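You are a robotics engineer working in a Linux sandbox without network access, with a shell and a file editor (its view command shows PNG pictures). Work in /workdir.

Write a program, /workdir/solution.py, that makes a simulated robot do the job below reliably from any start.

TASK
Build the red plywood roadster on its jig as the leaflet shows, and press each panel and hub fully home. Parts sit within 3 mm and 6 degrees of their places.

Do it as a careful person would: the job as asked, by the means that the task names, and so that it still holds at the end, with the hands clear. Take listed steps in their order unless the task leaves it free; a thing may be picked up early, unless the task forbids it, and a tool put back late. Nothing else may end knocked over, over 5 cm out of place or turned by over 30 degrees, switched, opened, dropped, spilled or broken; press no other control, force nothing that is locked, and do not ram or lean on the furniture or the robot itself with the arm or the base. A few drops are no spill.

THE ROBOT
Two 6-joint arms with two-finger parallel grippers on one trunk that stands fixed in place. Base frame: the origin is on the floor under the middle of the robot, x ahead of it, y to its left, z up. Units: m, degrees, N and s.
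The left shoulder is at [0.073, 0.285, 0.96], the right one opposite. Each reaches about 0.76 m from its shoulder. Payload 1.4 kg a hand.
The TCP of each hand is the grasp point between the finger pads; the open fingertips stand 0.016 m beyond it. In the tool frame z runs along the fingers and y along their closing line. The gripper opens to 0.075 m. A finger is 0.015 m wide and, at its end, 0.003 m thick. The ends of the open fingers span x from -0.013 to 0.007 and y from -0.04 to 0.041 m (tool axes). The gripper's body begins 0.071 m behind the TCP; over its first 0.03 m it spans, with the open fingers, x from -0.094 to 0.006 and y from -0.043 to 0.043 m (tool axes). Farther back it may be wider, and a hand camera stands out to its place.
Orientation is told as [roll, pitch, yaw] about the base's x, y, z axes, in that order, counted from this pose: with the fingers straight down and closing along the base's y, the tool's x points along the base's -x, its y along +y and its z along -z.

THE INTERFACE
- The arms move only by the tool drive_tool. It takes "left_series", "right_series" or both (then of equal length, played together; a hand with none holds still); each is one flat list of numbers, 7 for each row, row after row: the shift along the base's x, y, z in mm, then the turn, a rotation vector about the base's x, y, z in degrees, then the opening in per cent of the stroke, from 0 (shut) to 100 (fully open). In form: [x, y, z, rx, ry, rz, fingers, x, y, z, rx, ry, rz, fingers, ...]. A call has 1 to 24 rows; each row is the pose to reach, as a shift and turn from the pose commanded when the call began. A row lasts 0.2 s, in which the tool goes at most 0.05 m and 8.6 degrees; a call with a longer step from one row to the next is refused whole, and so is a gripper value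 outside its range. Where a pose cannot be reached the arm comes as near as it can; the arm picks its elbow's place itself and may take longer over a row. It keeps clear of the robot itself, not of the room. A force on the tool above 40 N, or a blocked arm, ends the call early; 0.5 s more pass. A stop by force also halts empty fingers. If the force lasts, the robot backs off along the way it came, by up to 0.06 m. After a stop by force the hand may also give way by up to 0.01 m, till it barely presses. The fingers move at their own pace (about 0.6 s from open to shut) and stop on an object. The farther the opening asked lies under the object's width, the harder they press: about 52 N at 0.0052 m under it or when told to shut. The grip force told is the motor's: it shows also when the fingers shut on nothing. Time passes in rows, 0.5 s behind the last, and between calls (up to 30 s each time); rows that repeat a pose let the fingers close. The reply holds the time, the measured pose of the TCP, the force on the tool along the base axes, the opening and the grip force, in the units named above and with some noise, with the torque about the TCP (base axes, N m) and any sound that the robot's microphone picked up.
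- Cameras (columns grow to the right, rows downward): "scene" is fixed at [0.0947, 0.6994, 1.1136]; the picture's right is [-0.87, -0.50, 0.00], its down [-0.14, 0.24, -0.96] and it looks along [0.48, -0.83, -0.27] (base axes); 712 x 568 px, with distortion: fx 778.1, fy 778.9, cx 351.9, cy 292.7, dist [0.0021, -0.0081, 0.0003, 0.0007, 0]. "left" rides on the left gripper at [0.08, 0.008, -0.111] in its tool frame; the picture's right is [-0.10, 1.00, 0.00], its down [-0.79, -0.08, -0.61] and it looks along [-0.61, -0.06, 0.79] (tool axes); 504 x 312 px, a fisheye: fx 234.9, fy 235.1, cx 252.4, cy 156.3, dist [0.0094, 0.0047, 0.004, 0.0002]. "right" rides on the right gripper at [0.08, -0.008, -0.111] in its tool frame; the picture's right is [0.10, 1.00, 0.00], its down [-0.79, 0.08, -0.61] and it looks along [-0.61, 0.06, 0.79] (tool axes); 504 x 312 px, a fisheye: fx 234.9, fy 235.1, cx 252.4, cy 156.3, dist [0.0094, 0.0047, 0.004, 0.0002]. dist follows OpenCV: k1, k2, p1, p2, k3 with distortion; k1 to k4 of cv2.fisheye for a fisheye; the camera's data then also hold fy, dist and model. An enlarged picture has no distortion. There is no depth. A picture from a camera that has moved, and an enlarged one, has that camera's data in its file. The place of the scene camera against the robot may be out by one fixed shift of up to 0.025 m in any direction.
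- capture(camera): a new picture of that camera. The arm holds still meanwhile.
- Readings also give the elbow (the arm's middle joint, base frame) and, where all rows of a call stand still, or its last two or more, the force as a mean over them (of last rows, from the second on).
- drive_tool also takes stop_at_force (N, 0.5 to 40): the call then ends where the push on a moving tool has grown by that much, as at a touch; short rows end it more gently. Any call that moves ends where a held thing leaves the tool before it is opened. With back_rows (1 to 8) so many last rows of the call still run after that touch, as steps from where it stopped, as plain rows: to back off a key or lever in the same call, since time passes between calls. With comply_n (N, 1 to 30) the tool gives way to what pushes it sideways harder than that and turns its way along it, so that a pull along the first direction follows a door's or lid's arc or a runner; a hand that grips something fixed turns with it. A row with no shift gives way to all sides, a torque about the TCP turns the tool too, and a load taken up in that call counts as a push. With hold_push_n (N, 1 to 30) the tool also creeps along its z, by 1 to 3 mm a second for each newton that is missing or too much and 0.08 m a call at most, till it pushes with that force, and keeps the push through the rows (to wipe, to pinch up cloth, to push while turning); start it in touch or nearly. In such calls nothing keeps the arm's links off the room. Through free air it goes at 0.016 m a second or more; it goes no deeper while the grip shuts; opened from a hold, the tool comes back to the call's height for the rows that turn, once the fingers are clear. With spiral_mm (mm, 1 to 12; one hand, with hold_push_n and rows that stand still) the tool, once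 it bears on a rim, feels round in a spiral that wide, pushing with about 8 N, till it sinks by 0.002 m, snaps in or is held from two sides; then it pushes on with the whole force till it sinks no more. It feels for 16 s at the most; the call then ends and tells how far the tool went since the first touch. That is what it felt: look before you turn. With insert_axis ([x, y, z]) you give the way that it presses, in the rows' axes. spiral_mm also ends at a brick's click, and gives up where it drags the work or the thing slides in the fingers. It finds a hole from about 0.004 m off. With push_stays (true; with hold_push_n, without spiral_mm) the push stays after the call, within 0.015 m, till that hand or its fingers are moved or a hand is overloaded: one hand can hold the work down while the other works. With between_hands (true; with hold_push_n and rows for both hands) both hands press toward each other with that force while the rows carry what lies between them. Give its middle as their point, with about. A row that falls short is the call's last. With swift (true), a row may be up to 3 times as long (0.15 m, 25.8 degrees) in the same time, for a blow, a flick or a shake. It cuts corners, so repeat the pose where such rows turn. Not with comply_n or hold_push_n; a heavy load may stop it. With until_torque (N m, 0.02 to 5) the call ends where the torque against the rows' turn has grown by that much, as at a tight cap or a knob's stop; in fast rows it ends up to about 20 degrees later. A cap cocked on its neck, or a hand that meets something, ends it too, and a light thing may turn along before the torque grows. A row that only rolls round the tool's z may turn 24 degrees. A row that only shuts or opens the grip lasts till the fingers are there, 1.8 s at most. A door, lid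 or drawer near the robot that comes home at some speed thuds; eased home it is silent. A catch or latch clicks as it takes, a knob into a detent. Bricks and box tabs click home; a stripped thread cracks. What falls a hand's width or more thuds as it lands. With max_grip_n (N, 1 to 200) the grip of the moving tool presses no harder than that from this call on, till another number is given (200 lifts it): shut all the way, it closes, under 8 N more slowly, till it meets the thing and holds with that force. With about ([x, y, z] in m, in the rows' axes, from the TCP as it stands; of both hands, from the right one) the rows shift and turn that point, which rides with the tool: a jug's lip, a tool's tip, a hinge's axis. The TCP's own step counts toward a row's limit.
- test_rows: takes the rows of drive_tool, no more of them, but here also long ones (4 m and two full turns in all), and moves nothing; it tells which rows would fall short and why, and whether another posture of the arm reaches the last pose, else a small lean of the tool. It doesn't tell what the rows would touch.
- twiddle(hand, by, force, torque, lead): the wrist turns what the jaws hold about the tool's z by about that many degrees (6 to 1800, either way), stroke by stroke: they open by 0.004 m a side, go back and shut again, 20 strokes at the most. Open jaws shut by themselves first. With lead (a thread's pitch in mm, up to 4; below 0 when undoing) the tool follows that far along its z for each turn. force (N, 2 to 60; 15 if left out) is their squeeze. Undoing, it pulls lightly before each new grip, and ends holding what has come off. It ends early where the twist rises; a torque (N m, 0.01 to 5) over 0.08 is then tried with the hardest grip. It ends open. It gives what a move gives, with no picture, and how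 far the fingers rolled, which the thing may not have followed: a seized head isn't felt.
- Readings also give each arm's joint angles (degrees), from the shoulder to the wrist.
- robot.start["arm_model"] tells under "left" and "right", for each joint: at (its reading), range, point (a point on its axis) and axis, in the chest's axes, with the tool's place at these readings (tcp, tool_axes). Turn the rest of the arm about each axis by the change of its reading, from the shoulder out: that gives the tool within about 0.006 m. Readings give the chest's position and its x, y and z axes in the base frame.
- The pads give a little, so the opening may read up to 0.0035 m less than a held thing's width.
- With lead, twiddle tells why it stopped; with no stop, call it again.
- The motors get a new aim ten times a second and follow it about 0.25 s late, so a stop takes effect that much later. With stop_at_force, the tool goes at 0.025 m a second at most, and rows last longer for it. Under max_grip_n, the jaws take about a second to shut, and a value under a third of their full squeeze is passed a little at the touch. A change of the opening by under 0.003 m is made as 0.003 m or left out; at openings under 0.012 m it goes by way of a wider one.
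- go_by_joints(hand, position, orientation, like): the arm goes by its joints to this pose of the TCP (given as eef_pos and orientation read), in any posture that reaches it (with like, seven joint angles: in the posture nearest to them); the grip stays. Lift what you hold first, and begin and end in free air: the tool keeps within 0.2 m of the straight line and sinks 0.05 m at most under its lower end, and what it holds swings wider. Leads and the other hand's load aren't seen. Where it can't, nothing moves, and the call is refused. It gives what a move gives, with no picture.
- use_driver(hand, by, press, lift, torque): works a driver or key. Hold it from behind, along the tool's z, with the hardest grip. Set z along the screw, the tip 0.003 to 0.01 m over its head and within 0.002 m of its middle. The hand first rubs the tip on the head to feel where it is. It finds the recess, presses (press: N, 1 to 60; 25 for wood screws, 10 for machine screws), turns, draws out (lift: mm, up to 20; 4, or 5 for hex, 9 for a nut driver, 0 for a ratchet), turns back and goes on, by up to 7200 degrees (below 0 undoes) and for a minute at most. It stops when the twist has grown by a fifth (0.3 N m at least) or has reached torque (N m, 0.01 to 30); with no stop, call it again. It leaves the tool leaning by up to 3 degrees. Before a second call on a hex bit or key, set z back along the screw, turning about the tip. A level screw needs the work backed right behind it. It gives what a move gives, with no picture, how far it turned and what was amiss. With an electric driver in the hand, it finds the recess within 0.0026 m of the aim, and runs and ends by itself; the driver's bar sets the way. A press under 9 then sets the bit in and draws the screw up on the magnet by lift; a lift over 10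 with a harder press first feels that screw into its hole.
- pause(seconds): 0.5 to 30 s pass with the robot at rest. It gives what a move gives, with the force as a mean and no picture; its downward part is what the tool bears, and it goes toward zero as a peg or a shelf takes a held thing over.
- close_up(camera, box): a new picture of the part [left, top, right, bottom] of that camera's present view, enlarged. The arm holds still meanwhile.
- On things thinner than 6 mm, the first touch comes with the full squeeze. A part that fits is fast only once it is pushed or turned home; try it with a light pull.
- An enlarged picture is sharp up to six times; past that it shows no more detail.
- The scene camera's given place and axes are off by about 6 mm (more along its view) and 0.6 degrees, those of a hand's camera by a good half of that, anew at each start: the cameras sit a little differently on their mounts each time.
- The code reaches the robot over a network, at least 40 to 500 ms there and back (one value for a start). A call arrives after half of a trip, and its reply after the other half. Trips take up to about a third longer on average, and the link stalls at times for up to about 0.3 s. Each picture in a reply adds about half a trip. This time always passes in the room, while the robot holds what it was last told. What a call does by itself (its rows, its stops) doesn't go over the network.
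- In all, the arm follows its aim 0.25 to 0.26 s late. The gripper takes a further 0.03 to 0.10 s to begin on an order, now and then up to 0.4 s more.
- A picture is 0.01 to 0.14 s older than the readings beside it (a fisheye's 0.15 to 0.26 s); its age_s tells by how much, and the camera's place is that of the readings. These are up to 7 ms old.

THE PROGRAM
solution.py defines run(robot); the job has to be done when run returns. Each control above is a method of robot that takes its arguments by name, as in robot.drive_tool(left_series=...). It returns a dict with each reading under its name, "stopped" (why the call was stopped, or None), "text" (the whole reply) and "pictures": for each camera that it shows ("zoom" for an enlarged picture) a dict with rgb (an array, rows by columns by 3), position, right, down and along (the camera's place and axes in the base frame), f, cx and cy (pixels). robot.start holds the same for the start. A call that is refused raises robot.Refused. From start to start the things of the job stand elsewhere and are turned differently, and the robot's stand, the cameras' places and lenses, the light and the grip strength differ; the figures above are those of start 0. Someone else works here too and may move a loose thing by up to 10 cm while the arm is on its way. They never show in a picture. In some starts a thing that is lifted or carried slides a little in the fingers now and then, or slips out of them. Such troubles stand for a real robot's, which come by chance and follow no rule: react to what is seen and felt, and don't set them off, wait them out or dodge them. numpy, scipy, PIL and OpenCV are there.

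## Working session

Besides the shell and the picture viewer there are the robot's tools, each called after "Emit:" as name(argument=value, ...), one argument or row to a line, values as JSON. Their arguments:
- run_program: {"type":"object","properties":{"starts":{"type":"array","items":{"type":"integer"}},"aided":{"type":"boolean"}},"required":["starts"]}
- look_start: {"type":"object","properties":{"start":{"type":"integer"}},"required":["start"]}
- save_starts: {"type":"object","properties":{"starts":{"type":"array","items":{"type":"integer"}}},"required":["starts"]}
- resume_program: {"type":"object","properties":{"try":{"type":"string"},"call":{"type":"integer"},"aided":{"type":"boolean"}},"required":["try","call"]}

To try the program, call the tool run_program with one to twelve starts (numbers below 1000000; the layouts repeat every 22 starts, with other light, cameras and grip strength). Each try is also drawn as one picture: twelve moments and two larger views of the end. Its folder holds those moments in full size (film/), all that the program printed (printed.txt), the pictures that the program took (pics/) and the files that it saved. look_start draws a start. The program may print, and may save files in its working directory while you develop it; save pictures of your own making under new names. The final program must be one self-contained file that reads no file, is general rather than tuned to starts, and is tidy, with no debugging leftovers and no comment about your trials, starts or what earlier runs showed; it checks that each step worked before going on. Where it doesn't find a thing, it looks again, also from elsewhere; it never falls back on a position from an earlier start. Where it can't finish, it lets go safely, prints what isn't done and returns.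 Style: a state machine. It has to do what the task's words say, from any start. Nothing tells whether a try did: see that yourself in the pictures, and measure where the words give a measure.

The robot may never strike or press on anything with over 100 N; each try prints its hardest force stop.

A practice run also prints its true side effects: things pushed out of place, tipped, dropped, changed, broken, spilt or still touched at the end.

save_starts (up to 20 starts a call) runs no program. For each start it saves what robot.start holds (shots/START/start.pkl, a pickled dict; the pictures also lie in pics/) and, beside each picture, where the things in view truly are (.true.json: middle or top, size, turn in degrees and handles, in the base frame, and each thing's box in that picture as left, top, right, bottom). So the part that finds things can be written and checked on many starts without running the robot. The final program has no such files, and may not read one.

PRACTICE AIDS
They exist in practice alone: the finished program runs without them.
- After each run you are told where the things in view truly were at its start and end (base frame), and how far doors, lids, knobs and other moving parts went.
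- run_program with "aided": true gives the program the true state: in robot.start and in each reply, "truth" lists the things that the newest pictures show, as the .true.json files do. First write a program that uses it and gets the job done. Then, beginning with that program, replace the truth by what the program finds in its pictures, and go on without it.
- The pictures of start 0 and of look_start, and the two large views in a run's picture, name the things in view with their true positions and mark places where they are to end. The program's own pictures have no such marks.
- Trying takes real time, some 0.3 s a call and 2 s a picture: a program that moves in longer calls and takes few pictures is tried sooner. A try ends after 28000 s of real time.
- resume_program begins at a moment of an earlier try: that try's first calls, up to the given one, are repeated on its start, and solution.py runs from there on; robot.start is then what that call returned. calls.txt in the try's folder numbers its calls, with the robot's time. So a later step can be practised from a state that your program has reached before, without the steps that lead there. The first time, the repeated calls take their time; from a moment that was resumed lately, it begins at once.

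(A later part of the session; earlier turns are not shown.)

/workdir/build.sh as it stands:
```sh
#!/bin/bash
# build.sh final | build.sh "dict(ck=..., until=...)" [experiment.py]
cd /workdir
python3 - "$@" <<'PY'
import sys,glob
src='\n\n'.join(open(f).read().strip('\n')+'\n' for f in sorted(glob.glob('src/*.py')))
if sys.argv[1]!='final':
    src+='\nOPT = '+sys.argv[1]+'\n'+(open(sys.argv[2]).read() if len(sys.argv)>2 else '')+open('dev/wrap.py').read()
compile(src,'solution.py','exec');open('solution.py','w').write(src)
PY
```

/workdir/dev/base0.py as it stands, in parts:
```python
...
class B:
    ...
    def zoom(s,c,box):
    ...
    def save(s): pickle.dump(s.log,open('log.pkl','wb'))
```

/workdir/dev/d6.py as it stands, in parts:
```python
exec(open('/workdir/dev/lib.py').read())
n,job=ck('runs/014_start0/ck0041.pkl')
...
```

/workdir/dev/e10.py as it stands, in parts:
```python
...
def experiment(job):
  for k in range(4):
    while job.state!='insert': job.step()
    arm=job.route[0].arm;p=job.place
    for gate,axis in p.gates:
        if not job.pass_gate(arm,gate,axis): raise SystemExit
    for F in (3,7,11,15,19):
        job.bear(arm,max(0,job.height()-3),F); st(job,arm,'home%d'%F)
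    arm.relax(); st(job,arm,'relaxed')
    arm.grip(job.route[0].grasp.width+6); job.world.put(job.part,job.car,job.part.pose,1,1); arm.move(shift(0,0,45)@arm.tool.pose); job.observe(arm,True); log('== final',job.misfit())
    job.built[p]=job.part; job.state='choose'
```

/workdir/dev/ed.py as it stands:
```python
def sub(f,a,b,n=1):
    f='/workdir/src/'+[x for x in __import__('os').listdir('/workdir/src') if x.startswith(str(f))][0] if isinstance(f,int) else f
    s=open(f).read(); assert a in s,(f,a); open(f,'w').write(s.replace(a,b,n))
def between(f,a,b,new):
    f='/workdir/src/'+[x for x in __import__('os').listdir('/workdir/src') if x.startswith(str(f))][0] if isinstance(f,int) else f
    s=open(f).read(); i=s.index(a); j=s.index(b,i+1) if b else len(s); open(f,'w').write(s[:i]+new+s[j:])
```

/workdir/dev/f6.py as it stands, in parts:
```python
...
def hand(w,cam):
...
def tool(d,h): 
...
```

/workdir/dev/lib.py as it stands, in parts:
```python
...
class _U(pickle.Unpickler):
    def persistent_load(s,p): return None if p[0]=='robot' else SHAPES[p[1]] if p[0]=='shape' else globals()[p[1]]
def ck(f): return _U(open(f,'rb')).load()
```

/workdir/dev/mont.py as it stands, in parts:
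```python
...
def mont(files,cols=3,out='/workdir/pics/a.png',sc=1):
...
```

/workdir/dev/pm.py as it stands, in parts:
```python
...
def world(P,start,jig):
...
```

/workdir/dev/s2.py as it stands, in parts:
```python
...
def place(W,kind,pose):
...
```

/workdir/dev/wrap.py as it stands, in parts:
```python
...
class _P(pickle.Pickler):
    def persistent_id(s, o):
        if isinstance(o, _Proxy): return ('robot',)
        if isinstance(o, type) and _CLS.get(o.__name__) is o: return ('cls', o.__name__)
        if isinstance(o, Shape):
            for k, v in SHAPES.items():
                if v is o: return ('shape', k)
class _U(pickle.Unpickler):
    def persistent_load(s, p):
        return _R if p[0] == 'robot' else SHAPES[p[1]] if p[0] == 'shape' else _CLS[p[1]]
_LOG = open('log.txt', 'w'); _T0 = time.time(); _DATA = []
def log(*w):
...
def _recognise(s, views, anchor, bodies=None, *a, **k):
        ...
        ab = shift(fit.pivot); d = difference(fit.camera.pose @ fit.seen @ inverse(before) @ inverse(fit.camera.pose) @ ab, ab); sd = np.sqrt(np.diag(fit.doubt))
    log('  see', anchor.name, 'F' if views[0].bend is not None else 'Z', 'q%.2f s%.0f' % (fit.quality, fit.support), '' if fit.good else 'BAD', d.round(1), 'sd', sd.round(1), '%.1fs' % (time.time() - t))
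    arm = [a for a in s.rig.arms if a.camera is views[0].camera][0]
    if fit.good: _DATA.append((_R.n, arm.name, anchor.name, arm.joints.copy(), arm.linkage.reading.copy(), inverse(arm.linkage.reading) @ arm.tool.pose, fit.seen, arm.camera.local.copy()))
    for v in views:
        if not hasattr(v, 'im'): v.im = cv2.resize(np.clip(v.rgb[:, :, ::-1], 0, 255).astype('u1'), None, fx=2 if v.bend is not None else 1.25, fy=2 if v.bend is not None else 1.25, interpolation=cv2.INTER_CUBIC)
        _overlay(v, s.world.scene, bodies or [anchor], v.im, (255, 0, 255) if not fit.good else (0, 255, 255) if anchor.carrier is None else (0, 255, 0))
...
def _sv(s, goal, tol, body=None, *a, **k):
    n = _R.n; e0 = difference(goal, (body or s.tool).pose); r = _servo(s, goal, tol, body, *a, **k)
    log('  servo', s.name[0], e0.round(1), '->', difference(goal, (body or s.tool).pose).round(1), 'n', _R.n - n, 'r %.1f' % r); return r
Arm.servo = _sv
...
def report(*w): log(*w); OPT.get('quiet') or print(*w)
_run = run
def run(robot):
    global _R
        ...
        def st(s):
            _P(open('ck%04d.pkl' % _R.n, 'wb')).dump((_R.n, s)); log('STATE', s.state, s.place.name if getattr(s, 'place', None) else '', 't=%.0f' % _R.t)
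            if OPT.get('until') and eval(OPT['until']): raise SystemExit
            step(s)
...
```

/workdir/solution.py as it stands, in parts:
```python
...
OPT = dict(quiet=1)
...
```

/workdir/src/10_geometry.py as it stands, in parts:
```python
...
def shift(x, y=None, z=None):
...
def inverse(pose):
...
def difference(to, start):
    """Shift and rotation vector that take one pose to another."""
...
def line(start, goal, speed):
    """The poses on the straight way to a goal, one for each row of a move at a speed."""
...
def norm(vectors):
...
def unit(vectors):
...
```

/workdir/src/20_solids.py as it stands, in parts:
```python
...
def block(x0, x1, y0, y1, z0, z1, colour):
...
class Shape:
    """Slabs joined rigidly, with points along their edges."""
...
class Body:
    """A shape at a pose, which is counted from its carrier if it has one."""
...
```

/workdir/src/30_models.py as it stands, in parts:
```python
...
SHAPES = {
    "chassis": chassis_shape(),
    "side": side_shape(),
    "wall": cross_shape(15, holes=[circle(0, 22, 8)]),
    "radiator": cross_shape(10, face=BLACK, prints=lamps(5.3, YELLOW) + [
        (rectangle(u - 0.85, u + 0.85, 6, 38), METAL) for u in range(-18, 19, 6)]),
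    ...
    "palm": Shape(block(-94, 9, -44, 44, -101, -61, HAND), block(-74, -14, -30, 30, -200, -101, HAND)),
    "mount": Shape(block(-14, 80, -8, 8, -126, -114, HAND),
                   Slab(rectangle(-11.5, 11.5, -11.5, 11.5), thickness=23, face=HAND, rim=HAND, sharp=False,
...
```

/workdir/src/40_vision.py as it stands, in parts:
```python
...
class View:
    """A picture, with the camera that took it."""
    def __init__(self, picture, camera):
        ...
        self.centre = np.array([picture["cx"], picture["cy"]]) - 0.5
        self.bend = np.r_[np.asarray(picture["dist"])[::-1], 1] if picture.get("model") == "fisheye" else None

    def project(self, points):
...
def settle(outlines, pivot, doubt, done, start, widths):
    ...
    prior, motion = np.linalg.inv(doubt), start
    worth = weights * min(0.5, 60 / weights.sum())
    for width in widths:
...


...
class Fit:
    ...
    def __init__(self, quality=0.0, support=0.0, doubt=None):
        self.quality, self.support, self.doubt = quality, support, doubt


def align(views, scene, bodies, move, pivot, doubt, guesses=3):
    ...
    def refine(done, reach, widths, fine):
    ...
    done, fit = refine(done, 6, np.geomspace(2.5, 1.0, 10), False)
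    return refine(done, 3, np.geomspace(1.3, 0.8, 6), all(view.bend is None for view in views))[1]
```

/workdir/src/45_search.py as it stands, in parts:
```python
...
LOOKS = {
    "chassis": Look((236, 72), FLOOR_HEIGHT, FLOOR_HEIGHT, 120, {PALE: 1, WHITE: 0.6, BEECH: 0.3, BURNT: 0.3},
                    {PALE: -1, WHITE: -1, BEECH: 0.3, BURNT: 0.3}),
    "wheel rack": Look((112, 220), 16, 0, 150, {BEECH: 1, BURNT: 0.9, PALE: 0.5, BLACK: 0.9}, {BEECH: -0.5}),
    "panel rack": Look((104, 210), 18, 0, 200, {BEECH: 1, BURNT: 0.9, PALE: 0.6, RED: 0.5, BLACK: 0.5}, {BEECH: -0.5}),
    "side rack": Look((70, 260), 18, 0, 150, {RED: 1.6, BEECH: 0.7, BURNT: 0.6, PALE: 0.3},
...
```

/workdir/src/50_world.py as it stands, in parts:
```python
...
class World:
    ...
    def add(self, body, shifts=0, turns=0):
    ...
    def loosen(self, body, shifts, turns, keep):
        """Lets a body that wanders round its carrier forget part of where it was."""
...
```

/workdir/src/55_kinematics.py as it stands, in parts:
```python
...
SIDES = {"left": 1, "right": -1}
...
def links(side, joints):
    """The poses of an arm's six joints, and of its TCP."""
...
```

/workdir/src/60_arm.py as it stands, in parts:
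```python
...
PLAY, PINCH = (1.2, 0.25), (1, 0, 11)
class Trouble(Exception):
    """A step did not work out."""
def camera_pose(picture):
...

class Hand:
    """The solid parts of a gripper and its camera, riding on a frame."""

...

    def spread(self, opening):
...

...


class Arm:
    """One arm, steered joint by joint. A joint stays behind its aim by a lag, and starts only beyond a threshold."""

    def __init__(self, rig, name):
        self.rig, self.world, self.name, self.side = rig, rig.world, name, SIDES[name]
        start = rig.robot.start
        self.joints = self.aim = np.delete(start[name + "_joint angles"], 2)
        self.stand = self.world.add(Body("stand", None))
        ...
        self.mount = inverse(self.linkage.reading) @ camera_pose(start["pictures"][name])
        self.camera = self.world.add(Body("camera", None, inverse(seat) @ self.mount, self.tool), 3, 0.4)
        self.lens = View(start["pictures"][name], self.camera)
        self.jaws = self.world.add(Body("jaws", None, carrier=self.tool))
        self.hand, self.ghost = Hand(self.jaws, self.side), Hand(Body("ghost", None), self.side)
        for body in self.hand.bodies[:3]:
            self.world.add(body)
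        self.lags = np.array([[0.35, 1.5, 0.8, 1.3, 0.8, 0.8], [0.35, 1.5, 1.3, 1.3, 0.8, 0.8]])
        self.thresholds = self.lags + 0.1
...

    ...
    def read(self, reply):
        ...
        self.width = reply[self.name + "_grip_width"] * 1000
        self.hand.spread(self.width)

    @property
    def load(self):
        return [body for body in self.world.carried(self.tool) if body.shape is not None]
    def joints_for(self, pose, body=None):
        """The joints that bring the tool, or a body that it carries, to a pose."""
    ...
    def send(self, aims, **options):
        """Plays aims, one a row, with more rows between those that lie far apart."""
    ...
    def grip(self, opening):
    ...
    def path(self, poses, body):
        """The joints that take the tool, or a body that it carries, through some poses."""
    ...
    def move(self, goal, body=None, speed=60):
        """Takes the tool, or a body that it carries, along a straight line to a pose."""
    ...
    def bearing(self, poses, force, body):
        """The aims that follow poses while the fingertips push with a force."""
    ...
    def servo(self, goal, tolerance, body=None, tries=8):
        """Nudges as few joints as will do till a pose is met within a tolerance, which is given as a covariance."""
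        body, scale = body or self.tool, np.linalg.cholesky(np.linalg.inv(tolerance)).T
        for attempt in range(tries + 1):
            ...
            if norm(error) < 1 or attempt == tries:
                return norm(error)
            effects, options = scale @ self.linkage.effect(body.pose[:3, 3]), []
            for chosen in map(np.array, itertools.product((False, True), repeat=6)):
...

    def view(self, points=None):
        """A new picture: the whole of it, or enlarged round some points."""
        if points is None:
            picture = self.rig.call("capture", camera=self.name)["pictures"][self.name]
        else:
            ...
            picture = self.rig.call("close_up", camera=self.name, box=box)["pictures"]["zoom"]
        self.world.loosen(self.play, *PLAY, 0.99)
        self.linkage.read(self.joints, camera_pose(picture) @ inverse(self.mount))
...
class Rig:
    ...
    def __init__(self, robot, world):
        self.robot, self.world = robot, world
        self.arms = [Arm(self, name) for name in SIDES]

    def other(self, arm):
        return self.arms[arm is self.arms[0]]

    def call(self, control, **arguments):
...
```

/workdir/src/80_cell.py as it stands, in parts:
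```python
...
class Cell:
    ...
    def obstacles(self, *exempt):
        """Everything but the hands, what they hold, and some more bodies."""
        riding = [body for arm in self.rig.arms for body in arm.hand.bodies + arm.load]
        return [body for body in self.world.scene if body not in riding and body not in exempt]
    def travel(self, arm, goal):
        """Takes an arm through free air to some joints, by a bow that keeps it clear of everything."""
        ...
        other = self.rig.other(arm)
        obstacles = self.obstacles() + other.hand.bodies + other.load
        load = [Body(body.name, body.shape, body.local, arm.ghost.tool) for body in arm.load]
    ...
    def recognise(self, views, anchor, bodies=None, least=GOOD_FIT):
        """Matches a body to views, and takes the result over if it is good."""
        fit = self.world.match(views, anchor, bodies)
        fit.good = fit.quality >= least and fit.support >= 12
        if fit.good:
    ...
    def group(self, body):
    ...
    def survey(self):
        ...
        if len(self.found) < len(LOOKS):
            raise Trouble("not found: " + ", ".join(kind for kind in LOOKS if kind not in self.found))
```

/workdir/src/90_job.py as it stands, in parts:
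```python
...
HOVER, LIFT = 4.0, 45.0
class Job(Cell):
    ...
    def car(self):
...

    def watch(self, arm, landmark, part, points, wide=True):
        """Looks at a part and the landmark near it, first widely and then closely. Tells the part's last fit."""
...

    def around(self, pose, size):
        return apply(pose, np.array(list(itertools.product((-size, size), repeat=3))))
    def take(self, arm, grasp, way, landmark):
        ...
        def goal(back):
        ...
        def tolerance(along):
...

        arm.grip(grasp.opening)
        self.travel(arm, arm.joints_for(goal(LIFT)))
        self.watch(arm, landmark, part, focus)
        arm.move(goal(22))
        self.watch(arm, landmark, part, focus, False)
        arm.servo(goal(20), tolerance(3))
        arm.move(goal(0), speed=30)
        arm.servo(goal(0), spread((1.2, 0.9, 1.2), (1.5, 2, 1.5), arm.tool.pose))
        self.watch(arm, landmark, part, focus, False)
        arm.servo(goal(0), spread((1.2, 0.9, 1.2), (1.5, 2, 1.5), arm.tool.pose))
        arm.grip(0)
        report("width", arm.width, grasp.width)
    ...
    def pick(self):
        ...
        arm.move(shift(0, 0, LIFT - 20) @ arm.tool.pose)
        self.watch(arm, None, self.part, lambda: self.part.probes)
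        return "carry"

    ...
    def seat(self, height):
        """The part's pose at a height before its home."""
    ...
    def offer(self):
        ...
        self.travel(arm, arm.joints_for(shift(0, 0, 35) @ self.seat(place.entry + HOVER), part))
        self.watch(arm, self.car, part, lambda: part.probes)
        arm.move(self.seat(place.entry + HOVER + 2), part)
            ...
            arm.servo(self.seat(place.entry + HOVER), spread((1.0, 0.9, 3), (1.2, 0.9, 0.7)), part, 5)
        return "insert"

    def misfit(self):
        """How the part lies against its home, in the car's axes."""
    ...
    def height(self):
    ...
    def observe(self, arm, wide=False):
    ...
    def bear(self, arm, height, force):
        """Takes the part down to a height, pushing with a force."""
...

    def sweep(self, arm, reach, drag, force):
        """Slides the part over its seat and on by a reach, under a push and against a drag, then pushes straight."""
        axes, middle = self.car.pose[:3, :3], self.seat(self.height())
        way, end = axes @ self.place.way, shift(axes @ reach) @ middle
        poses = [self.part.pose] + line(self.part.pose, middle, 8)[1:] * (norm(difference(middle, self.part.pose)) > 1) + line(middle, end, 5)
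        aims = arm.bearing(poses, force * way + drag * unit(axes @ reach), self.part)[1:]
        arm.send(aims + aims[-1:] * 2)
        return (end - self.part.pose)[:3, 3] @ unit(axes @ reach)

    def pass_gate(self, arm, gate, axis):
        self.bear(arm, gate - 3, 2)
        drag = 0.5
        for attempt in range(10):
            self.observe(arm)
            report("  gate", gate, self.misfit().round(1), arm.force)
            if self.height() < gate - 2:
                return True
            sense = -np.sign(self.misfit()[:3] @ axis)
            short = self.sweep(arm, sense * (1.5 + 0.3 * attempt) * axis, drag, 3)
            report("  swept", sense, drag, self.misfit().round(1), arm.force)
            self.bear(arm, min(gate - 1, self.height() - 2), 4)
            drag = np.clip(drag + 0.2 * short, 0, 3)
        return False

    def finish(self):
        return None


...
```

```bash
cd /workdir; grep -E '==|!!|servo|gate|swept|STATE|BAD|Error' runs/015_start3/log.txt | cut -c1-190
```

```text
[0 0s] STATE begin  t=0
[14 16s]   see rear deck F q0.54 s6 BAD [-1.  -0.1 -0.1  0.   0.1 -0.1] sd [1.2 1.4 1.3 0.3 0.3 0.6] 0.0s
[23 25s]   see panel rack F q0.96 s7 BAD [ 0.2  0.2  0.2  0.  -0.  -0. ] sd [0.8 0.9 1.  0.2 0.2 0.2] 0.0s
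[23 25s] STATE choose  t=37
[23 25s] STATE pick left side t=37
[32 34s]   servo l [ 2.   2.2 -4.8 -0.5 -0.5  0.3] -> [-0.6  0.3 -0.9 -0.4 -0.2 -0. ] n 2 r 0.4
[38 38s]   servo l [ 0.   2.5  1.8  0.1 -0.1  0.2] -> [-0.3  0.3  0.2  0.4 -0.2  0.3] n 5 r 0.5
[39 39s]   servo l [-0.2 -0.4 -0.8 -0.  -0.7  0.2] -> [-0.2 -0.4 -0.8 -0.  -0.7  0.2] n 0 r 0.9
[44 48s] STATE carry left side t=71
[44 48s] STATE offer left side t=71
[47 57s]   see side F q0.40 s112 BAD [ 0.1 -0.2 -0.1  0.  -0.   0. ] sd [0.2 0.1 0.1 0.1 0.1 0. ] 0.1s
[48 58s]   see side Z q0.39 s213 BAD [-0.2 -0.   0.1 -0.1  0.1 -0. ] sd [0.2 0.  0.1 0.1 0.1 0. ] 0.1s
[50 62s]   see side F q0.38 s112 BAD [ 0.1 -0.1 -0.1  0.  -0.   0. ] sd [0.2 0.1 0.1 0.1 0.1 0. ] 0.1s
[51 63s]   see side Z q0.37 s218 BAD [-0.3 -0.   0.1 -0.   0.1 -0. ] sd [0.2 0.  0.1 0.1 0.1 0. ] 0.1s
[53 66s]   servo l [ 1.1  2.5 -4.1  0.2 -0.1  0.4] -> [ 0.6  0.3 -0.2 -0.3  0.  -0.1] n 2 r 0.7
[54 67s]   see side Z q0.38 s217 BAD [-0.3 -0.   0.1 -0.   0.1 -0. ] sd [0.2 0.  0.1 0.1 0.1 0. ] 0.1s
[54 67s]   servo l [-0.1 -0.3 -0.1 -0.3 -0.  -0.2] -> [-0.1 -0.3 -0.1 -0.3 -0.  -0.2] n 0 r 0.5
[56 70s]   gate 20 [-5.2  1.5 11.4  0.2  0.9 -0.2] [ 0.31 -1.42  5.03]
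[58 74s]   gate 11 [-4.   1.4 10.7  0.3  0.6 -0.2] [-6.01  4.53  3.92]
    if not job.pass_gate(arm,gate,axis): raise SystemExit
  File "solution.py", line 1662, in pass_gate
TypeError: can't multiply sequence by non-int of type 'numpy.bool'
```

```bash
cd /workdir && python3 -c "
import sys;sys.path.insert(0,'dev')
from mont import mont
import glob
r='runs/015_start3/'
print(sorted(glob.glob(r+'pics/*'))[-6:])
mont([r+'v0054.jpg',sorted(glob.glob(r+'pics/*zoom.png'))[-3]],2,'m.png',1)"
```

```text
['runs/015_start3/pics/067_zoom.json', 'runs/015_start3/pics/067_zoom.png', 'runs/015_start3/pics/070_zoom.json', 'runs/015_start3/pics/070_zoom.png', 'runs/015_start3/pics/072_zoom.json', 'runs/015_start3/pics/072_zoom.png']
```

View /workdir/m.png

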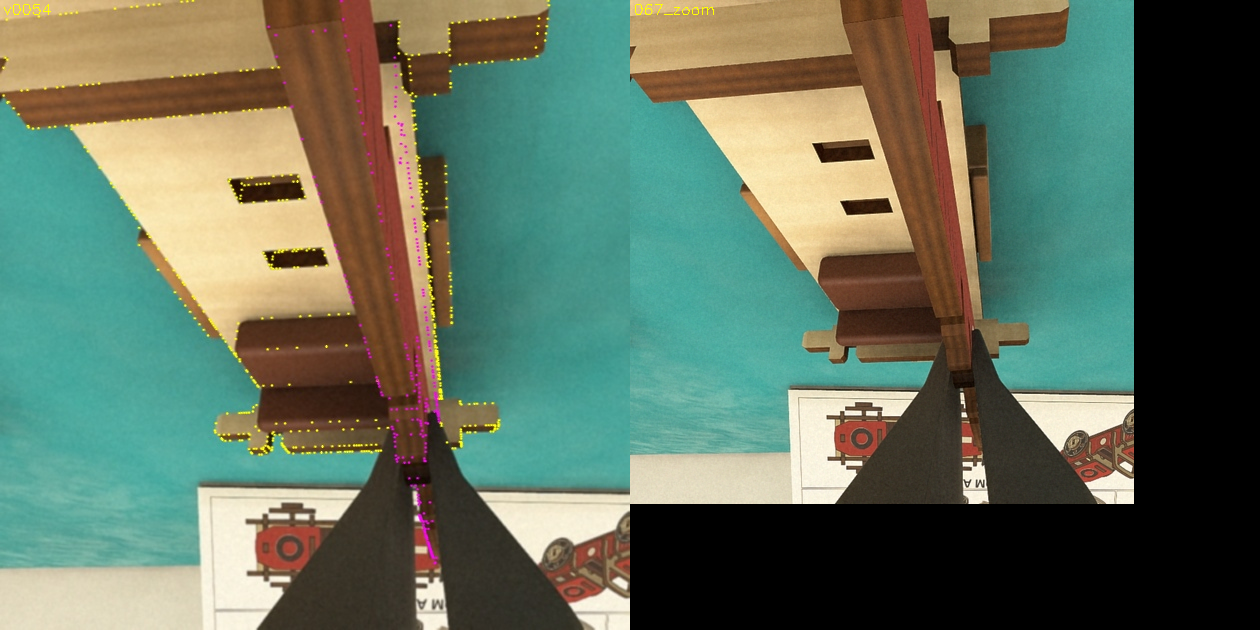

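```bash
cd /workdir && grep -E 'see side [FZ]|width|held' runs/015_start3/log.txt | cut -c1-150 | head -12; python3 -c "
import sys;sys.path.insert(0,'dev')
from mont import mont
r='runs/015_start3/'
mont([r+'v0039.jpg',r+'v0044.jpg'],2,'m.png',.9)"
```

```text
[27 30s]   see side F q0.62 s50  [-0.   0.1  0.1 -0.1 -0.1  0. ] sd [0.2 0.3 0.3 0.4 0.5 0.1] 0.1s
[28 31s]   see side Z q0.65 s111  [-1.2  3.1  2.3  0.7  0.3  0. ] sd [0.1 0.2 0.2 0.1 0.1 0. ] 0.1s
[30 32s]   see side Z q0.68 s115  [ 0.4 -1.  -1.  -0.1 -0.2 -0. ] sd [0.1 0.2 0.1 0.1 0.1 0. ] 0.1s
[39 39s]   see side Z q0.59 s190  [ 0.2 -0.6 -0.4 -0.1  0.1  0. ] sd [0.1 0.2 0.1 0.1 0.1 0. ] 0.1s
[40 41s] width 5.50 6
[43 48s]   see side F q0.57 s115  [ 1.1 -2.3 -1.  -0.4 -1.   0.6] sd [0.2 0.4 0.4 0.5 0.5 0.1] 0.1s
[44 48s]   see side Z q0.56 s227  [ 0.4  1.3  0.4  1.9 -2.4 -0.2] sd [0.1 0.2 0.1 0.1 0.1 0. ] 0.1s
[44 48s] held off plan by [-1.48  0.1   1.37 -3.64  0.31 -0.47]
[47 57s]   see side F q0.40 s112 BAD [ 0.1 -0.2 -0.1  0.  -0.   0. ] sd [0.2 0.1 0.1 0.1 0.1 0. ] 0.1s
[48 58s]   see side Z q0.39 s213 BAD [-0.2 -0.   0.1 -0.1  0.1 -0. ] sd [0.2 0.  0.1 0.1 0.1 0. ] 0.1s
[50 62s]   see side F q0.38 s112 BAD [ 0.1 -0.1 -0.1  0.  -0.   0. ] sd [0.2 0.1 0.1 0.1 0.1 0. ] 0.1s
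[51 63s]   see side Z q0.37 s218 BAD [-0.3 -0.   0.1 -0.   0.1 -0. ] sd [0.2 0.  0.1 0.1 0.1 0. ] 0.1s
```

View /workdir/m.png

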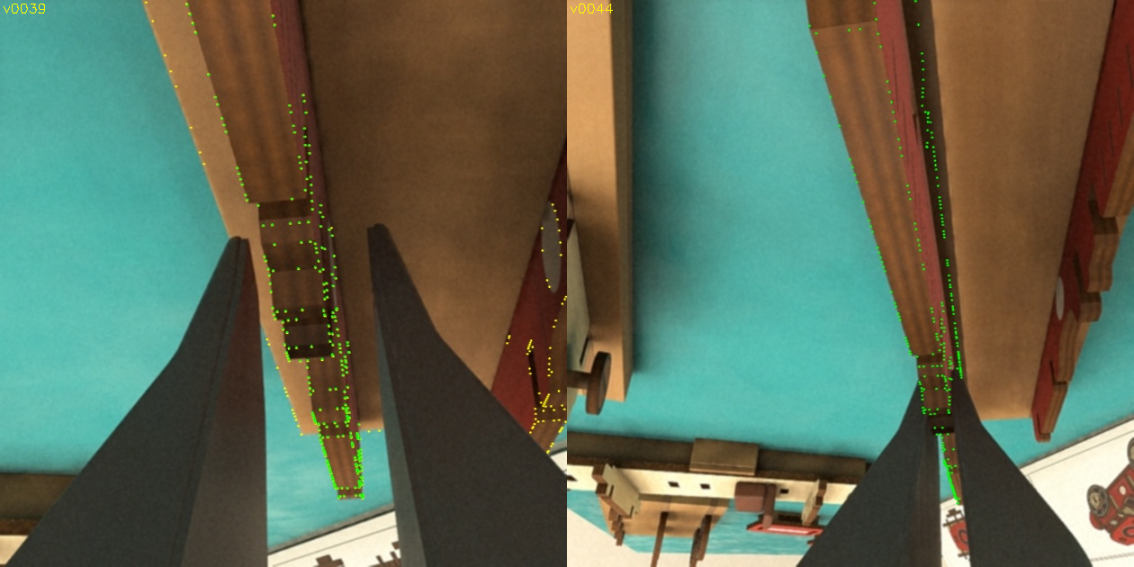

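```bash
cd /workdir && python3 - <<'E'
import json,numpy as np
for s in range(20):
    c=json.load(open(f'shots/{s}/pics/000_scene.json'));print(s,np.round(c['position'],2),np.round(c['along'],2),round(c['f']),end=' | ' if s%2==0 else '\n')
E
ls runs/015_start3/ck*
cat > dev/e11.py <<'E'
def experiment(job):
    p=_R.r.capture(camera='scene')['pictures']['scene'];cam=Body('c',None,camera_pose(p));v=View(dict(p,model=None),cam)
    for pts in (job.car.probes,job.found['panel rack'].probes,job.found['wheel rack'].probes,job.found['side rack'].probes):
        px=v.project(pts);m=(px.min(0)+px.max(0))/2-(0,15);h=max(60,np.ptp(px,axis=0).max()/2+10)
        z=_R.r.close_up(camera='scene',box=[int(x) for x in np.r_[np.maximum(m-h,0),np.minimum(m+h,v.size)]])['pictures']['zoom'];print({k:z[k] for k in z if k!='rgb'},z['rgb'].shape)
E
./build.sh "dict(quiet=1,ck='/workdir/runs/015_start3/ck0054.pkl')" dev/e11.py
```

```text
0 [0.09 0.7  1.11] [ 0.48 -0.83 -0.27] 778 | 1 [0.14 0.82 1.23] [ 0.38 -0.83 -0.41] 736
2 [-0.09  1.14  1.4 ] [ 0.47 -0.78 -0.42] 778 | 3 [0.29 0.78 1.19] [ 0.14 -0.92 -0.37] 711
4 [0.29 0.94 1.13] [ 0.18 -0.93 -0.31] 721 | 5 [ 0.31 -0.93  1.06] [ 0.2   0.95 -0.23] 693
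6 [0.32 0.89 1.08] [ 0.24 -0.95 -0.21] 778 | 7 [ 0.26 -0.82  1.11] [ 0.33  0.9  -0.3 ] 667
8 [ 0.07 -0.8   1.19] [ 0.5   0.77 -0.4 ] 650 | 9 [-0.01  0.81  1.15] [ 0.63 -0.72 -0.29] 702
10 [-0.47 -0.83  1.3 ] [ 0.69  0.64 -0.34] 778 | 11 [ 0.16 -0.87  1.24] [ 0.32  0.85 -0.42] 731
12 [ 0.04 -0.73  1.15] [ 0.56  0.77 -0.31] 778 | 13 [0.21 0.9  1.23] [ 0.33 -0.85 -0.41] 704
14 [ 0.21 -0.69  1.09] [ 0.31  0.91 -0.28] 702 | 15 [0.07 0.36 2.15] [ 0.27 -0.25 -0.93] 778
16 [ 0.36 -0.93  1.23] [ 0.14  0.88 -0.45] 674 | 17 [0.25 1.16 1.41] [ 0.12 -0.88 -0.46] 778
18 [0.36 0.84 1.22] [ 0.17 -0.89 -0.42] 732 | 19 [ 0.4  -0.86  1.21] [ 0.13  0.89 -0.44] 676
runs/015_start3/ck0000.pkl
runs/015_start3/ck0023.pkl
runs/015_start3/ck0044.pkl
runs/015_start3/ck0058_end.pkl
```

Emit:
resume_program(
  try="015_start3",
  call=54,
)

```text
start 3: the program ran to its end; ended at 86 s after 0 calls; force stops 0; side effects: big side is still touched; picture: runs/016_start3/film.png
truly, at the start (base frame, m): black road wheel middle [0.39, -0.28, 0.775], turned -100.0 degrees; black road wheel middle [0.375, -0.368, 0.775], turned -100.0 degrees; black road wheel middle [0.432, -0.286, 0.775], turned -100.0 degrees; black road wheel middle [0.417, -0.375, 0.775], turned -100.0 degrees; red body side middle [0.539, 0.185, 0.767], turned -154.0 degrees; red body side middle [0.577, 0.204, 0.767], turned -154.0 degrees; black radiator middle [0.352, 0.206, 0.775], turned -100.0 degrees; red tailboard middle [0.335, 0.108, 0.775], turned -100.0 degrees; pale cross wall middle [0.39, 0.2, 0.775], turned -100.0 degrees; pale cross wall middle [0.372, 0.101, 0.775], turned -100.0 degrees; big windscreen middle [0.425, 0.143, 0.791], turned -100.0 degrees; striped engine cover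 middle [0.523, -0.329, 0.757], turned -109.0 degrees; red rear deck middle [0.607, -0.444, 0.757], turned -116.0 degrees; pale hub middle [0.356, -0.228, 0.76], turned 80.0 degrees; pale hub middle [0.346, -0.287, 0.76], turned 80.0 degrees; pale hub middle [0.336, -0.347, 0.76], turned 80.0 degrees
truly, at the end (base frame, m): black road wheel middle [0.39, -0.28, 0.775], turned -100.0 degrees; black road wheel middle [0.375, -0.368, 0.775], turned -100.0 degrees; black road wheel middle [0.432, -0.286, 0.775], turned -100.0 degrees; black road wheel middle [0.417, -0.375, 0.775], turned -100.0 degrees; red body side middle [0.465, -0.068, 0.81], turned -90.0 degrees; red body side middle [0.576, 0.204, 0.767], turned -153.0 degrees; black radiator middle [0.352, 0.206, 0.775], turned -100.0 degrees; red tailboard middle [0.335, 0.108, 0.775], turned -100.0 degrees; pale cross wall middle [0.39, 0.2, 0.775], turned -100.0 degrees; pale cross wall middle [0.372, 0.101, 0.775], turned -100.0 degrees; big windscreen middle [0.425, 0.143, 0.791], turned -100.0 degrees; striped engine cover middle [0.523, -0.329, 0.757], turned -109.0 degrees; red rear deck middle [0.607, -0.444, 0.757], turned -116.0 degrees; pale hub middle [0.356, -0.228, 0.76], turned 80.0 degrees; pale hub middle [0.346, -0.287, 0.76], turned 80.0 degrees; pale hub middle [0.336, -0.347, 0.76], turned 80.0 degrees
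FileNotFoundError: [Errno 2] No such file or directory: '/workdir/runs/015_start3/ck0054.pkl'
calls 0 real 52 sim 0
```

```bash
cd /workdir; ls runs/016*/pics | tail; python3 -c "
import sys,glob;sys.path.insert(0,'dev')
from mont import mont
mont(sorted(glob.glob('runs/016*/pics/*zoom.png'))[-4:],2,'m.png',.8)"
```

```text
068_zoom.json
068_zoom.png
```

View /workdir/m.png

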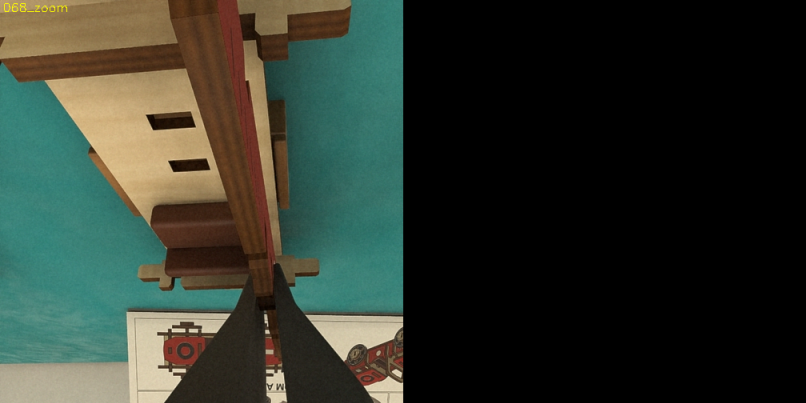

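```bash
cd /workdir && ./build.sh "dict(quiet=1,ck='/workdir/runs/015_start3/ck0044.pkl')" dev/e11.py
```

```text
(no output)
```

Emit:
resume_program(
  try="015_start3",
  call=54,
)

```text
start 3: the program ran to its end; ended at 87 s after 5 calls; force stops 0; side effects: big side is still touched; picture: runs/017_start3/film.png
truly, at the start (base frame, m): black road wheel middle [0.39, -0.28, 0.775], turned -100.0 degrees; black road wheel middle [0.375, -0.368, 0.775], turned -100.0 degrees; black road wheel middle [0.432, -0.286, 0.775], turned -100.0 degrees; black road wheel middle [0.417, -0.375, 0.775], turned -100.0 degrees; red body side middle [0.539, 0.185, 0.767], turned -154.0 degrees; red body side middle [0.577, 0.204, 0.767], turned -154.0 degrees; black radiator middle [0.352, 0.206, 0.775], turned -100.0 degrees; red tailboard middle [0.335, 0.108, 0.775], turned -100.0 degrees; pale cross wall middle [0.39, 0.2, 0.775], turned -100.0 degrees; pale cross wall middle [0.372, 0.101, 0.775], turned -100.0 degrees; big windscreen middle [0.425, 0.143, 0.791], turned -100.0 degrees; striped engine cover middle [0.523, -0.329, 0.757], turned -109.0 degrees; red rear deck middle [0.607, -0.444, 0.757], turned -116.0 degrees; pale hub middle [0.356, -0.228, 0.76], turned 80.0 degrees; pale hub middle [0.346, -0.287, 0.76], turned 80.0 degrees; pale hub middle [0.336, -0.347, 0.76], turned 80.0 degrees
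truly, at the end (base frame, m): black road wheel middle [0.39, -0.28, 0.775], turned -100.0 degrees; black road wheel middle [0.375, -0.368, 0.775], turned -100.0 degrees; black road wheel middle [0.432, -0.286, 0.775], turned -100.0 degrees; black road wheel middle [0.417, -0.375, 0.775], turned -100.0 degrees; red body side middle [0.465, -0.068, 0.81], turned -90.0 degrees; red body side middle [0.576, 0.204, 0.767], turned -153.0 degrees; black radiator middle [0.352, 0.206, 0.775], turned -100.0 degrees; red tailboard middle [0.335, 0.108, 0.775], turned -100.0 degrees; pale cross wall middle [0.39, 0.2, 0.775], turned -100.0 degrees; pale cross wall middle [0.372, 0.101, 0.775], turned -100.0 degrees; big windscreen middle [0.425, 0.143, 0.791], turned -100.0 degrees; striped engine cover middle [0.523, -0.329, 0.757], turned -109.0 degrees; red rear deck middle [0.607, -0.444, 0.757], turned -116.0 degrees; pale hub middle [0.356, -0.228, 0.76], turned 80.0 degrees; pale hub middle [0.346, -0.287, 0.76], turned 80.0 degrees; pale hub middle [0.336, -0.347, 0.76], turned 80.0 degrees
{'position': array([0.29, 0.78, 1.19]), 'right': array([-0.99, -0.15,  0.  ]), 'down': array([-0.06,  0.36, -0.93]), 'along': array([ 0.14, -0.92, -0.37]), 'f': 1847.0, 'cx': 415.6, 'cy': 206.8, 'age_s': 0.021} (571, 712, 3)
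{'position': array([0.29, 0.78, 1.19]), 'right': array([-0.99, -0.15,  0.  ]), 'down': array([-0.06,  0.36, -0.93]), 'along': array([ 0.14, -0.92, -0.37]), 'f': 2258.4, 'cx': 365.2, 'cy': -207.1, 'age_s': 0.048} (571, 712, 3)
{'position': array([0.29, 0.78, 1.19]), 'right': array([-0.99, -0.15,  0.  ]), 'down': array([-0.06,  0.36, -0.93]), 'along': array([ 0.14, -0.92, -0.37]), 'f': 3386.9, 'cx': 124.7, 'cy': 341.1, 'age_s': 0.052} (571, 712, 3)
{'position': array([0.29, 0.78, 1.19]), 'right': array([-0.99, -0.15,  0.  ]), 'down': array([-0.06,  0.36, -0.93]), 'along': array([ 0.14, -0.92, -0.37]), 'f': 2150.6, 'cx': 844.2, 'cy': -215.5, 'age_s': 0.035} (571, 712, 3)
calls 44 real 3 sim 0
```

```bash
cd /workdir; python3 -c "
import sys,glob;sys.path.insert(0,'dev')
from mont import mont
mont(sorted(glob.glob('runs/017*/pics/*zoom.png'))[-4:],2,'m.png',.8)"
```

```text
(no output)
```

View /workdir/m.png

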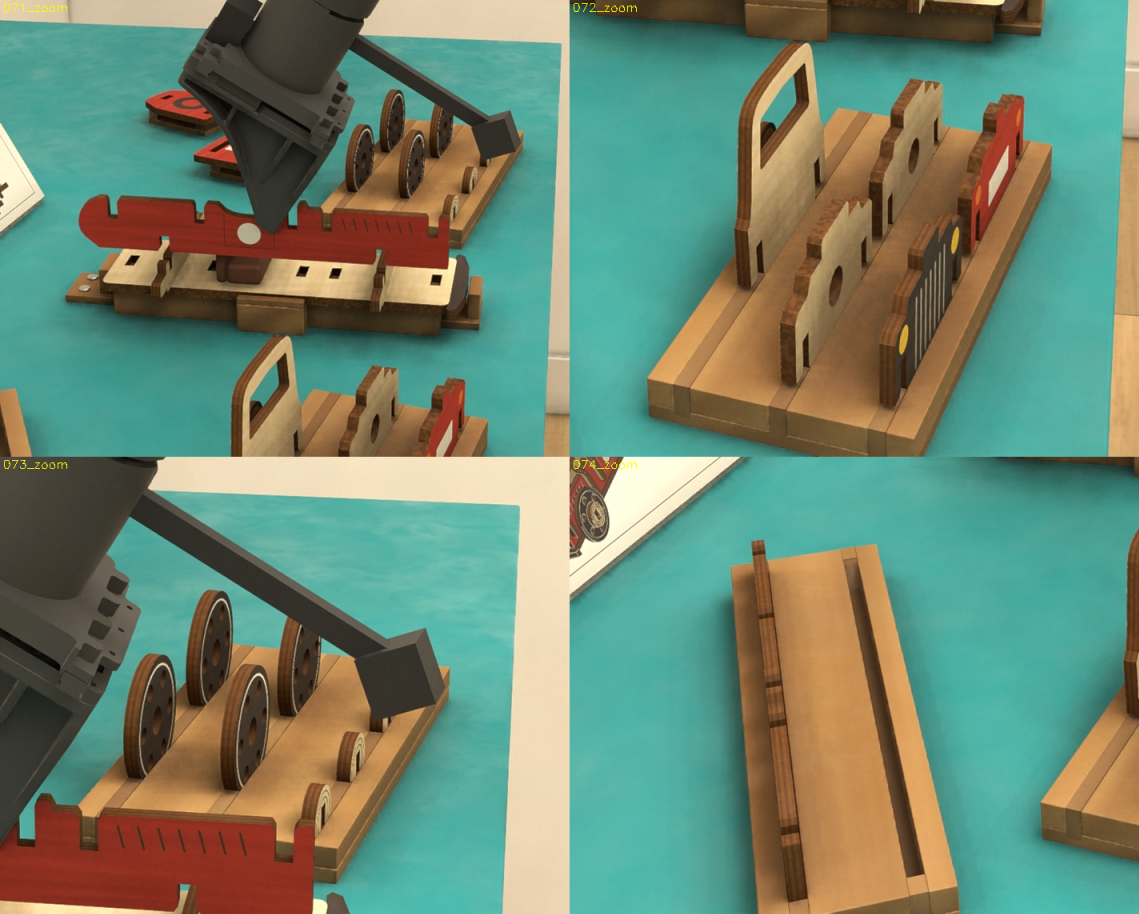

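```bash
cd /workdir
python3 - <<'E'
exec(open('/workdir/dev/ed.py').read())
sub(40,'min(0.5, 60 / weights.sum())','min(0.3, 25 / weights.sum())')
sub(40,'''self.bend = np.r_[np.asarray(picture["dist"])[::-1], 1] if''','''self.bend = np.r_[np.asarray(picture["dist"])[::-1], 1] if''')
sub(40,'''        self.quality, self.support, self.doubt = quality, support, doubt
''','''        self.quality, self.support, self.doubt, self.surprise = quality, support, doubt, 0.0
''')
sub(40,'''    return refine(done, 3, np.geomspace(1.3, 0.8, 6), all(view.bend is None for view in views))[1]
''','''    done, fit = refine(done, 3, np.geomspace(1.3, 0.8, 6), all(view.bend is None for view in views))
    fit.surprise = done @ np.linalg.solve(doubt, done)
    return fit
''')
sub(80,'''        fit.good = fit.quality >= least and fit.support >= 12''','''        fit.good = fit.quality - 0.012 * np.clip(fit.surprise - 10, 0, 20) >= least and fit.support >= 12''')
sub(60,'''class Hand:''','''class Eye:
    """A camera."""

    def __init__(self, rig, name, camera):
        self.rig, self.name, self.camera = rig, name, camera
        self.lens = View(rig.robot.start["pictures"][name], camera)

    def picture(self, points):
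        """A new picture: the whole of it, or enlarged round some points."""
        if points is None:
            return self.rig.call("capture", camera=self.name)["pictures"][self.name]
        pixels, shape = np.clip(self.lens.project(points), 0, self.lens.size), np.array([1, 0.8 if self.name == "scene" else 1])
        half = shape * np.clip((np.ptp(pixels, axis=0) / shape).max() / 2 + 10, self.lens.size[0] / 12, self.lens.size[0] / 3.8)
        middle = np.clip((pixels.min(0) + pixels.max(0)) / 2, half, self.lens.size - half)
        box = np.round(np.r_[middle - half, middle + half]).astype(int).tolist()
        return self.rig.call("close_up", camera=self.name, box=box)["pictures"]["zoom"]

    def view(self, points=None):
        return View(self.picture(points), self.camera)


class Hand:''')
sub(60,'class Arm:','class Arm(Eye):')
sub(60,'''        self.rig, self.world, self.name, self.side = rig, rig.world, name, SIDES[name]
        start = rig.robot.start
''','''        self.world, self.name, self.side, start = rig.world, name, SIDES[name], rig.robot.start
''')
between(60,'        self.camera = self.world.add(Body("camera"','        self.jaws =','''        super().__init__(rig, name, self.world.add(Body("camera", None, inverse(seat) @ self.mount, self.tool), 3, 0.4))
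''')
between(60,'''    def view(self, points=None):
        """A new picture: the whole of it, or enlarged round some points."""
        if points is None:
            picture''','        self.world.loosen(self.play, *PLAY, 0.99)','''    def view(self, points=None):
        picture = self.picture(points)
''')
sub(60,'''        for body in self.hand.bodies[:3]:
            self.world.add(body)
''','''        self.limbs = [Body(name, SHAPES[name]) for name in ("forearm", "wrist")]
        for body in self.hand.bodies + self.limbs:
            self.world.add(body)
''')
sub(60,'''        self.hand.spread(self.width)
''','''        self.hand.spread(self.width)
        for limb, pose in zip(self.limbs, links(self.side, joints + self.linkage.offsets)[2:]):
            limb.local = pose
''')
sub(60,'''        self.arms = [Arm(self, name) for name in SIDES]
''','''        self.arms = [Arm(self, name) for name in SIDES]
        camera = Body("camera", None, camera_pose(robot.start["pictures"]["scene"]))
        self.overseer = Eye(self, "scene", world.add(camera, 14, 0.6))
''')
sub(30,'''    "mount": Shape(''','''    "forearm": Shape(block(-40, 275, -42, 42, 15, 100, HAND)),
    "wrist": Shape(block(-35, 110, -45, 45, -40, 75, HAND)),
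    "mount": Shape(''')
sub(80,'for body in arm.hand.bodies + arm.load]','for body in arm.hand.bodies + arm.limbs + arm.load]')
sub(80,'''self.obstacles() + other.hand.bodies + other.load''','''self.obstacles() + other.hand.bodies + other.limbs + other.load''')
sub(80,'''            raise Trouble("not found: " + ", ".join(kind for kind in LOOKS if kind not in self.found))
''','''            raise Trouble("not found: " + ", ".join(kind for kind in LOOKS if kind not in self.found))
        for body in self.found.values():
            points = np.vstack([member.probes for member in self.group(body)])
            self.recognise([self.rig.overseer.view(self.widened(points, 12))], body, self.group(body), 0.55)

    def widened(self, points, margin):
        return np.vstack([points + sign * margin * axis for sign in (-1, 1) for axis in (X, Y, Z)])
''')
between(90,'    def watch(self','    def around','''    def watch(self, arm, landmark, part, points, wide=False):
        """Looks at a part and the landmark near it from the hand and from aside. Tells whether the part was seen."""
        seen = False
        for eye, focus in [(arm, None)] * wide + [(self.rig.overseer, points), (arm, points)]:
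            view = eye.view(focus and focus())
            if landmark:
                self.recognise([view], landmark, self.group(landmark))
            seen |= self.recognise([view], part).good
        return seen

''')
between(90,'        arm.grip(grasp.opening)\n','        arm.grip(0)','''        arm.grip(grasp.opening)
        self.travel(arm, arm.joints_for(goal(LIFT)))
        self.watch(arm, landmark, part, lambda: part.probes, True)
        arm.move(goal(20))
        arm.servo(goal(20), tolerance(4))
        arm.move(goal(1), speed=30)
        self.watch(arm, landmark, part, focus)
        arm.servo(goal(0), spread((1.5, 1.0, 1.5), (1.5, 2, 1.5), arm.tool.pose))
''')
sub(90,'''        self.watch(arm, None, self.part, lambda: self.part.probes)
''','''        self.watch(arm, None, self.part, lambda: self.part.probes)
''')
between(90,'        self.watch(arm, self.car, part, lambda: part.probes)','        return "insert"','''        self.observe(arm, True)
        arm.move(self.seat(place.entry + HOVER + 1), part)
        for _ in range(2):
            self.observe(arm)
            if arm.servo(self.seat(place.entry + HOVER), spread((1.0, 0.9, 3), (1.2, 0.9, 0.7)), part, 5) == 0:
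                break
''')
sub(60,'''                return norm(error)
''','''                return attempt
''')
sub(60,'''which is given as a covariance."""''','''which is given as a covariance.
        Tells how many nudges it made."""''')
between(90,'    def sweep(self','    def finish','''    def sweep(self, arm, reach, drag, force):
        """Slides the part over its seat and on by a reach, under a push and against a drag. Tells how short it fell."""
        axes, middle = self.car.pose[:3, :3], self.seat(self.height())
        way, end = axes @ self.place.way, shift(axes @ reach) @ middle
        poses = line(self.part.pose, middle, 8) if norm(difference(middle, self.part.pose)) > 1 else []
        aims = arm.bearing([self.part.pose] + poses + line(middle, end, 5), force * way + drag * unit(axes @ reach), self.part)
        arm.send(aims[1:] + aims[-1:] * 2)
        return (end - self.part.pose)[:3, 3] @ unit(axes @ reach)

    def pass_gate(self, arm, gate, axis):
        if self.height() > gate + 8:
            arm.move(self.seat(gate + 4), self.part, 30)
        self.bear(arm, min(self.height(), gate) - 4, 0.01)
        drag = 0.5
        for attempt in range(10):
            self.observe(arm)
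            report("  gate", gate, self.misfit().round(1), arm.force)
            if self.height() < gate - 2:
                return True
            sense = -np.sign(self.misfit()[:3] @ axis)
            short = self.sweep(arm, sense * (1.0 + 0.4 * attempt) * axis, drag, 2)
            report("  swept", sense, drag, self.misfit().round(1), arm.force)
            self.bear(arm, self.height() - 2, 2.5)
            drag = np.clip(drag + 0.2 * short, 0, 3)
        return False

''')
sub('dev/wrap.py','''    arm = [a for a in s.rig.arms if a.camera is views[0].camera][0]
    if fit.good: _DATA''','''    arm = ([a for a in s.rig.arms if a.camera is views[0].camera] + [None])[0]
    if fit.good and arm: _DATA''')
sub('dev/wrap.py',"""'F' if views[0].bend is not None else 'Z', 'q%.2f s%.0f' % (fit.quality, fit.support)""","""'F' if views[0].bend is not None else 'S' if views[0].camera.carrier is None else 'Z', 'q%.2f s%.0f m%.0f' % (fit.quality, fit.support, fit.surprise)""")
sub('dev/wrap.py',""", 'sd', sd.round(1), '%.1fs' % (time.time() - t))""",")")
sub('dev/wrap.py',"""'n', _R.n - n, 'r %.1f' % r)""","""'n', _R.n - n)""")
sub('dev/wrap.py',"""fx=2 if v.bend is not None else 1.25, fy=2 if v.bend is not None else 1.25""","""fx=1.6 if v.bend is not None else 1, fy=1.6 if v.bend is not None else 1""")
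sub('dev/wrap.py',"""            _P(open('ck%04d.pkl' % _R.n, 'wb')).dump((_R.n, s)); log('STATE', s.state, s.place.name if getattr(s, 'place', None) else '', 't=%.0f' % _R.t)
""","""            save(s)
""")
sub('dev/wrap.py',"""_run = run
""","""def save(s): _P(open('ck%04d.pkl' % _R.n, 'wb')).dump((_R.n, s)); log('STATE', s.state, s.place.name if getattr(s, 'place', None) else '', 't=%.0f' % _R.t)
_run = run
""")
sub('dev/e10.py',"    arm=job.route[0].arm;p=job.place\n","    arm=job.route[0].arm;p=job.place;save(job)\n")
sub('dev/wrap.py',"""        if isinstance(o, Shape):""","""        if isinstance(o, np.ndarray) and o.ndim == 3 and o.size > 100000 and not OPT.get('dump'): return ('none',)
        if isinstance(o, Shape):""")
sub('dev/wrap.py',"return _R if p[0] == 'robot' else","return None if p[0] == 'none' else _R if p[0] == 'robot' else")
sub('dev/lib.py',"None if p[0]=='robot'","None if p[0] in ('robot','none')")
E
./build.sh "dict(quiet=1)" dev/e10.py
```

```text
(no output)
```

Emit:
run_program(
  starts=[3],
)

```text
start 3: the program ran to its end; ended at 187 s after 144 calls; force stops 0; side effects: big side is still touched; picture: runs/018_start3/film.png
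truly, at the start (base frame, m): black road wheel middle [0.39, -0.28, 0.775], turned -100.0 degrees; black road wheel middle [0.375, -0.368, 0.775], turned -100.0 degrees; black road wheel middle [0.432, -0.286, 0.775], turned -100.0 degrees; black road wheel middle [0.417, -0.375, 0.775], turned -100.0 degrees; red body side middle [0.539, 0.185, 0.767], turned -154.0 degrees; red body side middle [0.577, 0.204, 0.767], turned -154.0 degrees; black radiator middle [0.352, 0.206, 0.775], turned -100.0 degrees; red tailboard middle [0.335, 0.108, 0.775], turned -100.0 degrees; pale cross wall middle [0.39, 0.2, 0.775], turned -100.0 degrees; pale cross wall middle [0.372, 0.101, 0.775], turned -100.0 degrees; big windscreen middle [0.425, 0.143, 0.791], turned -100.0 degrees; striped engine cover middle [0.523, -0.329, 0.757], turned -109.0 degrees; red rear deck middle [0.607, -0.444, 0.757], turned -116.0 degrees; pale hub middle [0.356, -0.228, 0.76], turned 80.0 degrees; pale hub middle [0.346, -0.287, 0.76], turned 80.0 degrees; pale hub middle [0.336, -0.347, 0.76], turned 80.0 degrees
truly, at the end (base frame, m): black road wheel middle [0.39, -0.28, 0.775], turned -100.0 degrees; black road wheel middle [0.375, -0.368, 0.775], turned -100.0 degrees; black road wheel middle [0.432, -0.286, 0.775], turned -100.0 degrees; black road wheel middle [0.417, -0.375, 0.775], turned -100.0 degrees; red body side middle [0.464, -0.067, 0.788], turned -90.0 degrees; red body side middle [0.464, -0.133, 0.787], turned -90.0 degrees; black radiator middle [0.352, 0.206, 0.775], turned -100.0 degrees; red tailboard middle [0.335, 0.108, 0.775], turned -100.0 degrees; pale cross wall middle [0.39, 0.2, 0.775], turned -100.0 degrees; pale cross wall middle [0.372, 0.101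, 0.775], turned -100.0 degrees; big windscreen middle [0.425, 0.143, 0.791], turned -100.0 degrees; striped engine cover middle [0.523, -0.329, 0.757], turned -109.0 degrees; red rear deck middle [0.607, -0.444, 0.757], turned -116.0 degrees; pale hub middle [0.356, -0.228, 0.76], turned 80.0 degrees; pale hub middle [0.346, -0.287, 0.76], turned 80.0 degrees; pale hub middle [0.336, -0.347, 0.76], turned 80.0 degrees
<run_path>.Trouble: the left arm stopped: stopped in row 3 (left hand): the arm was blocked; the commanded pose is now the measured one
calls 144 real 210 sim 186.9
```

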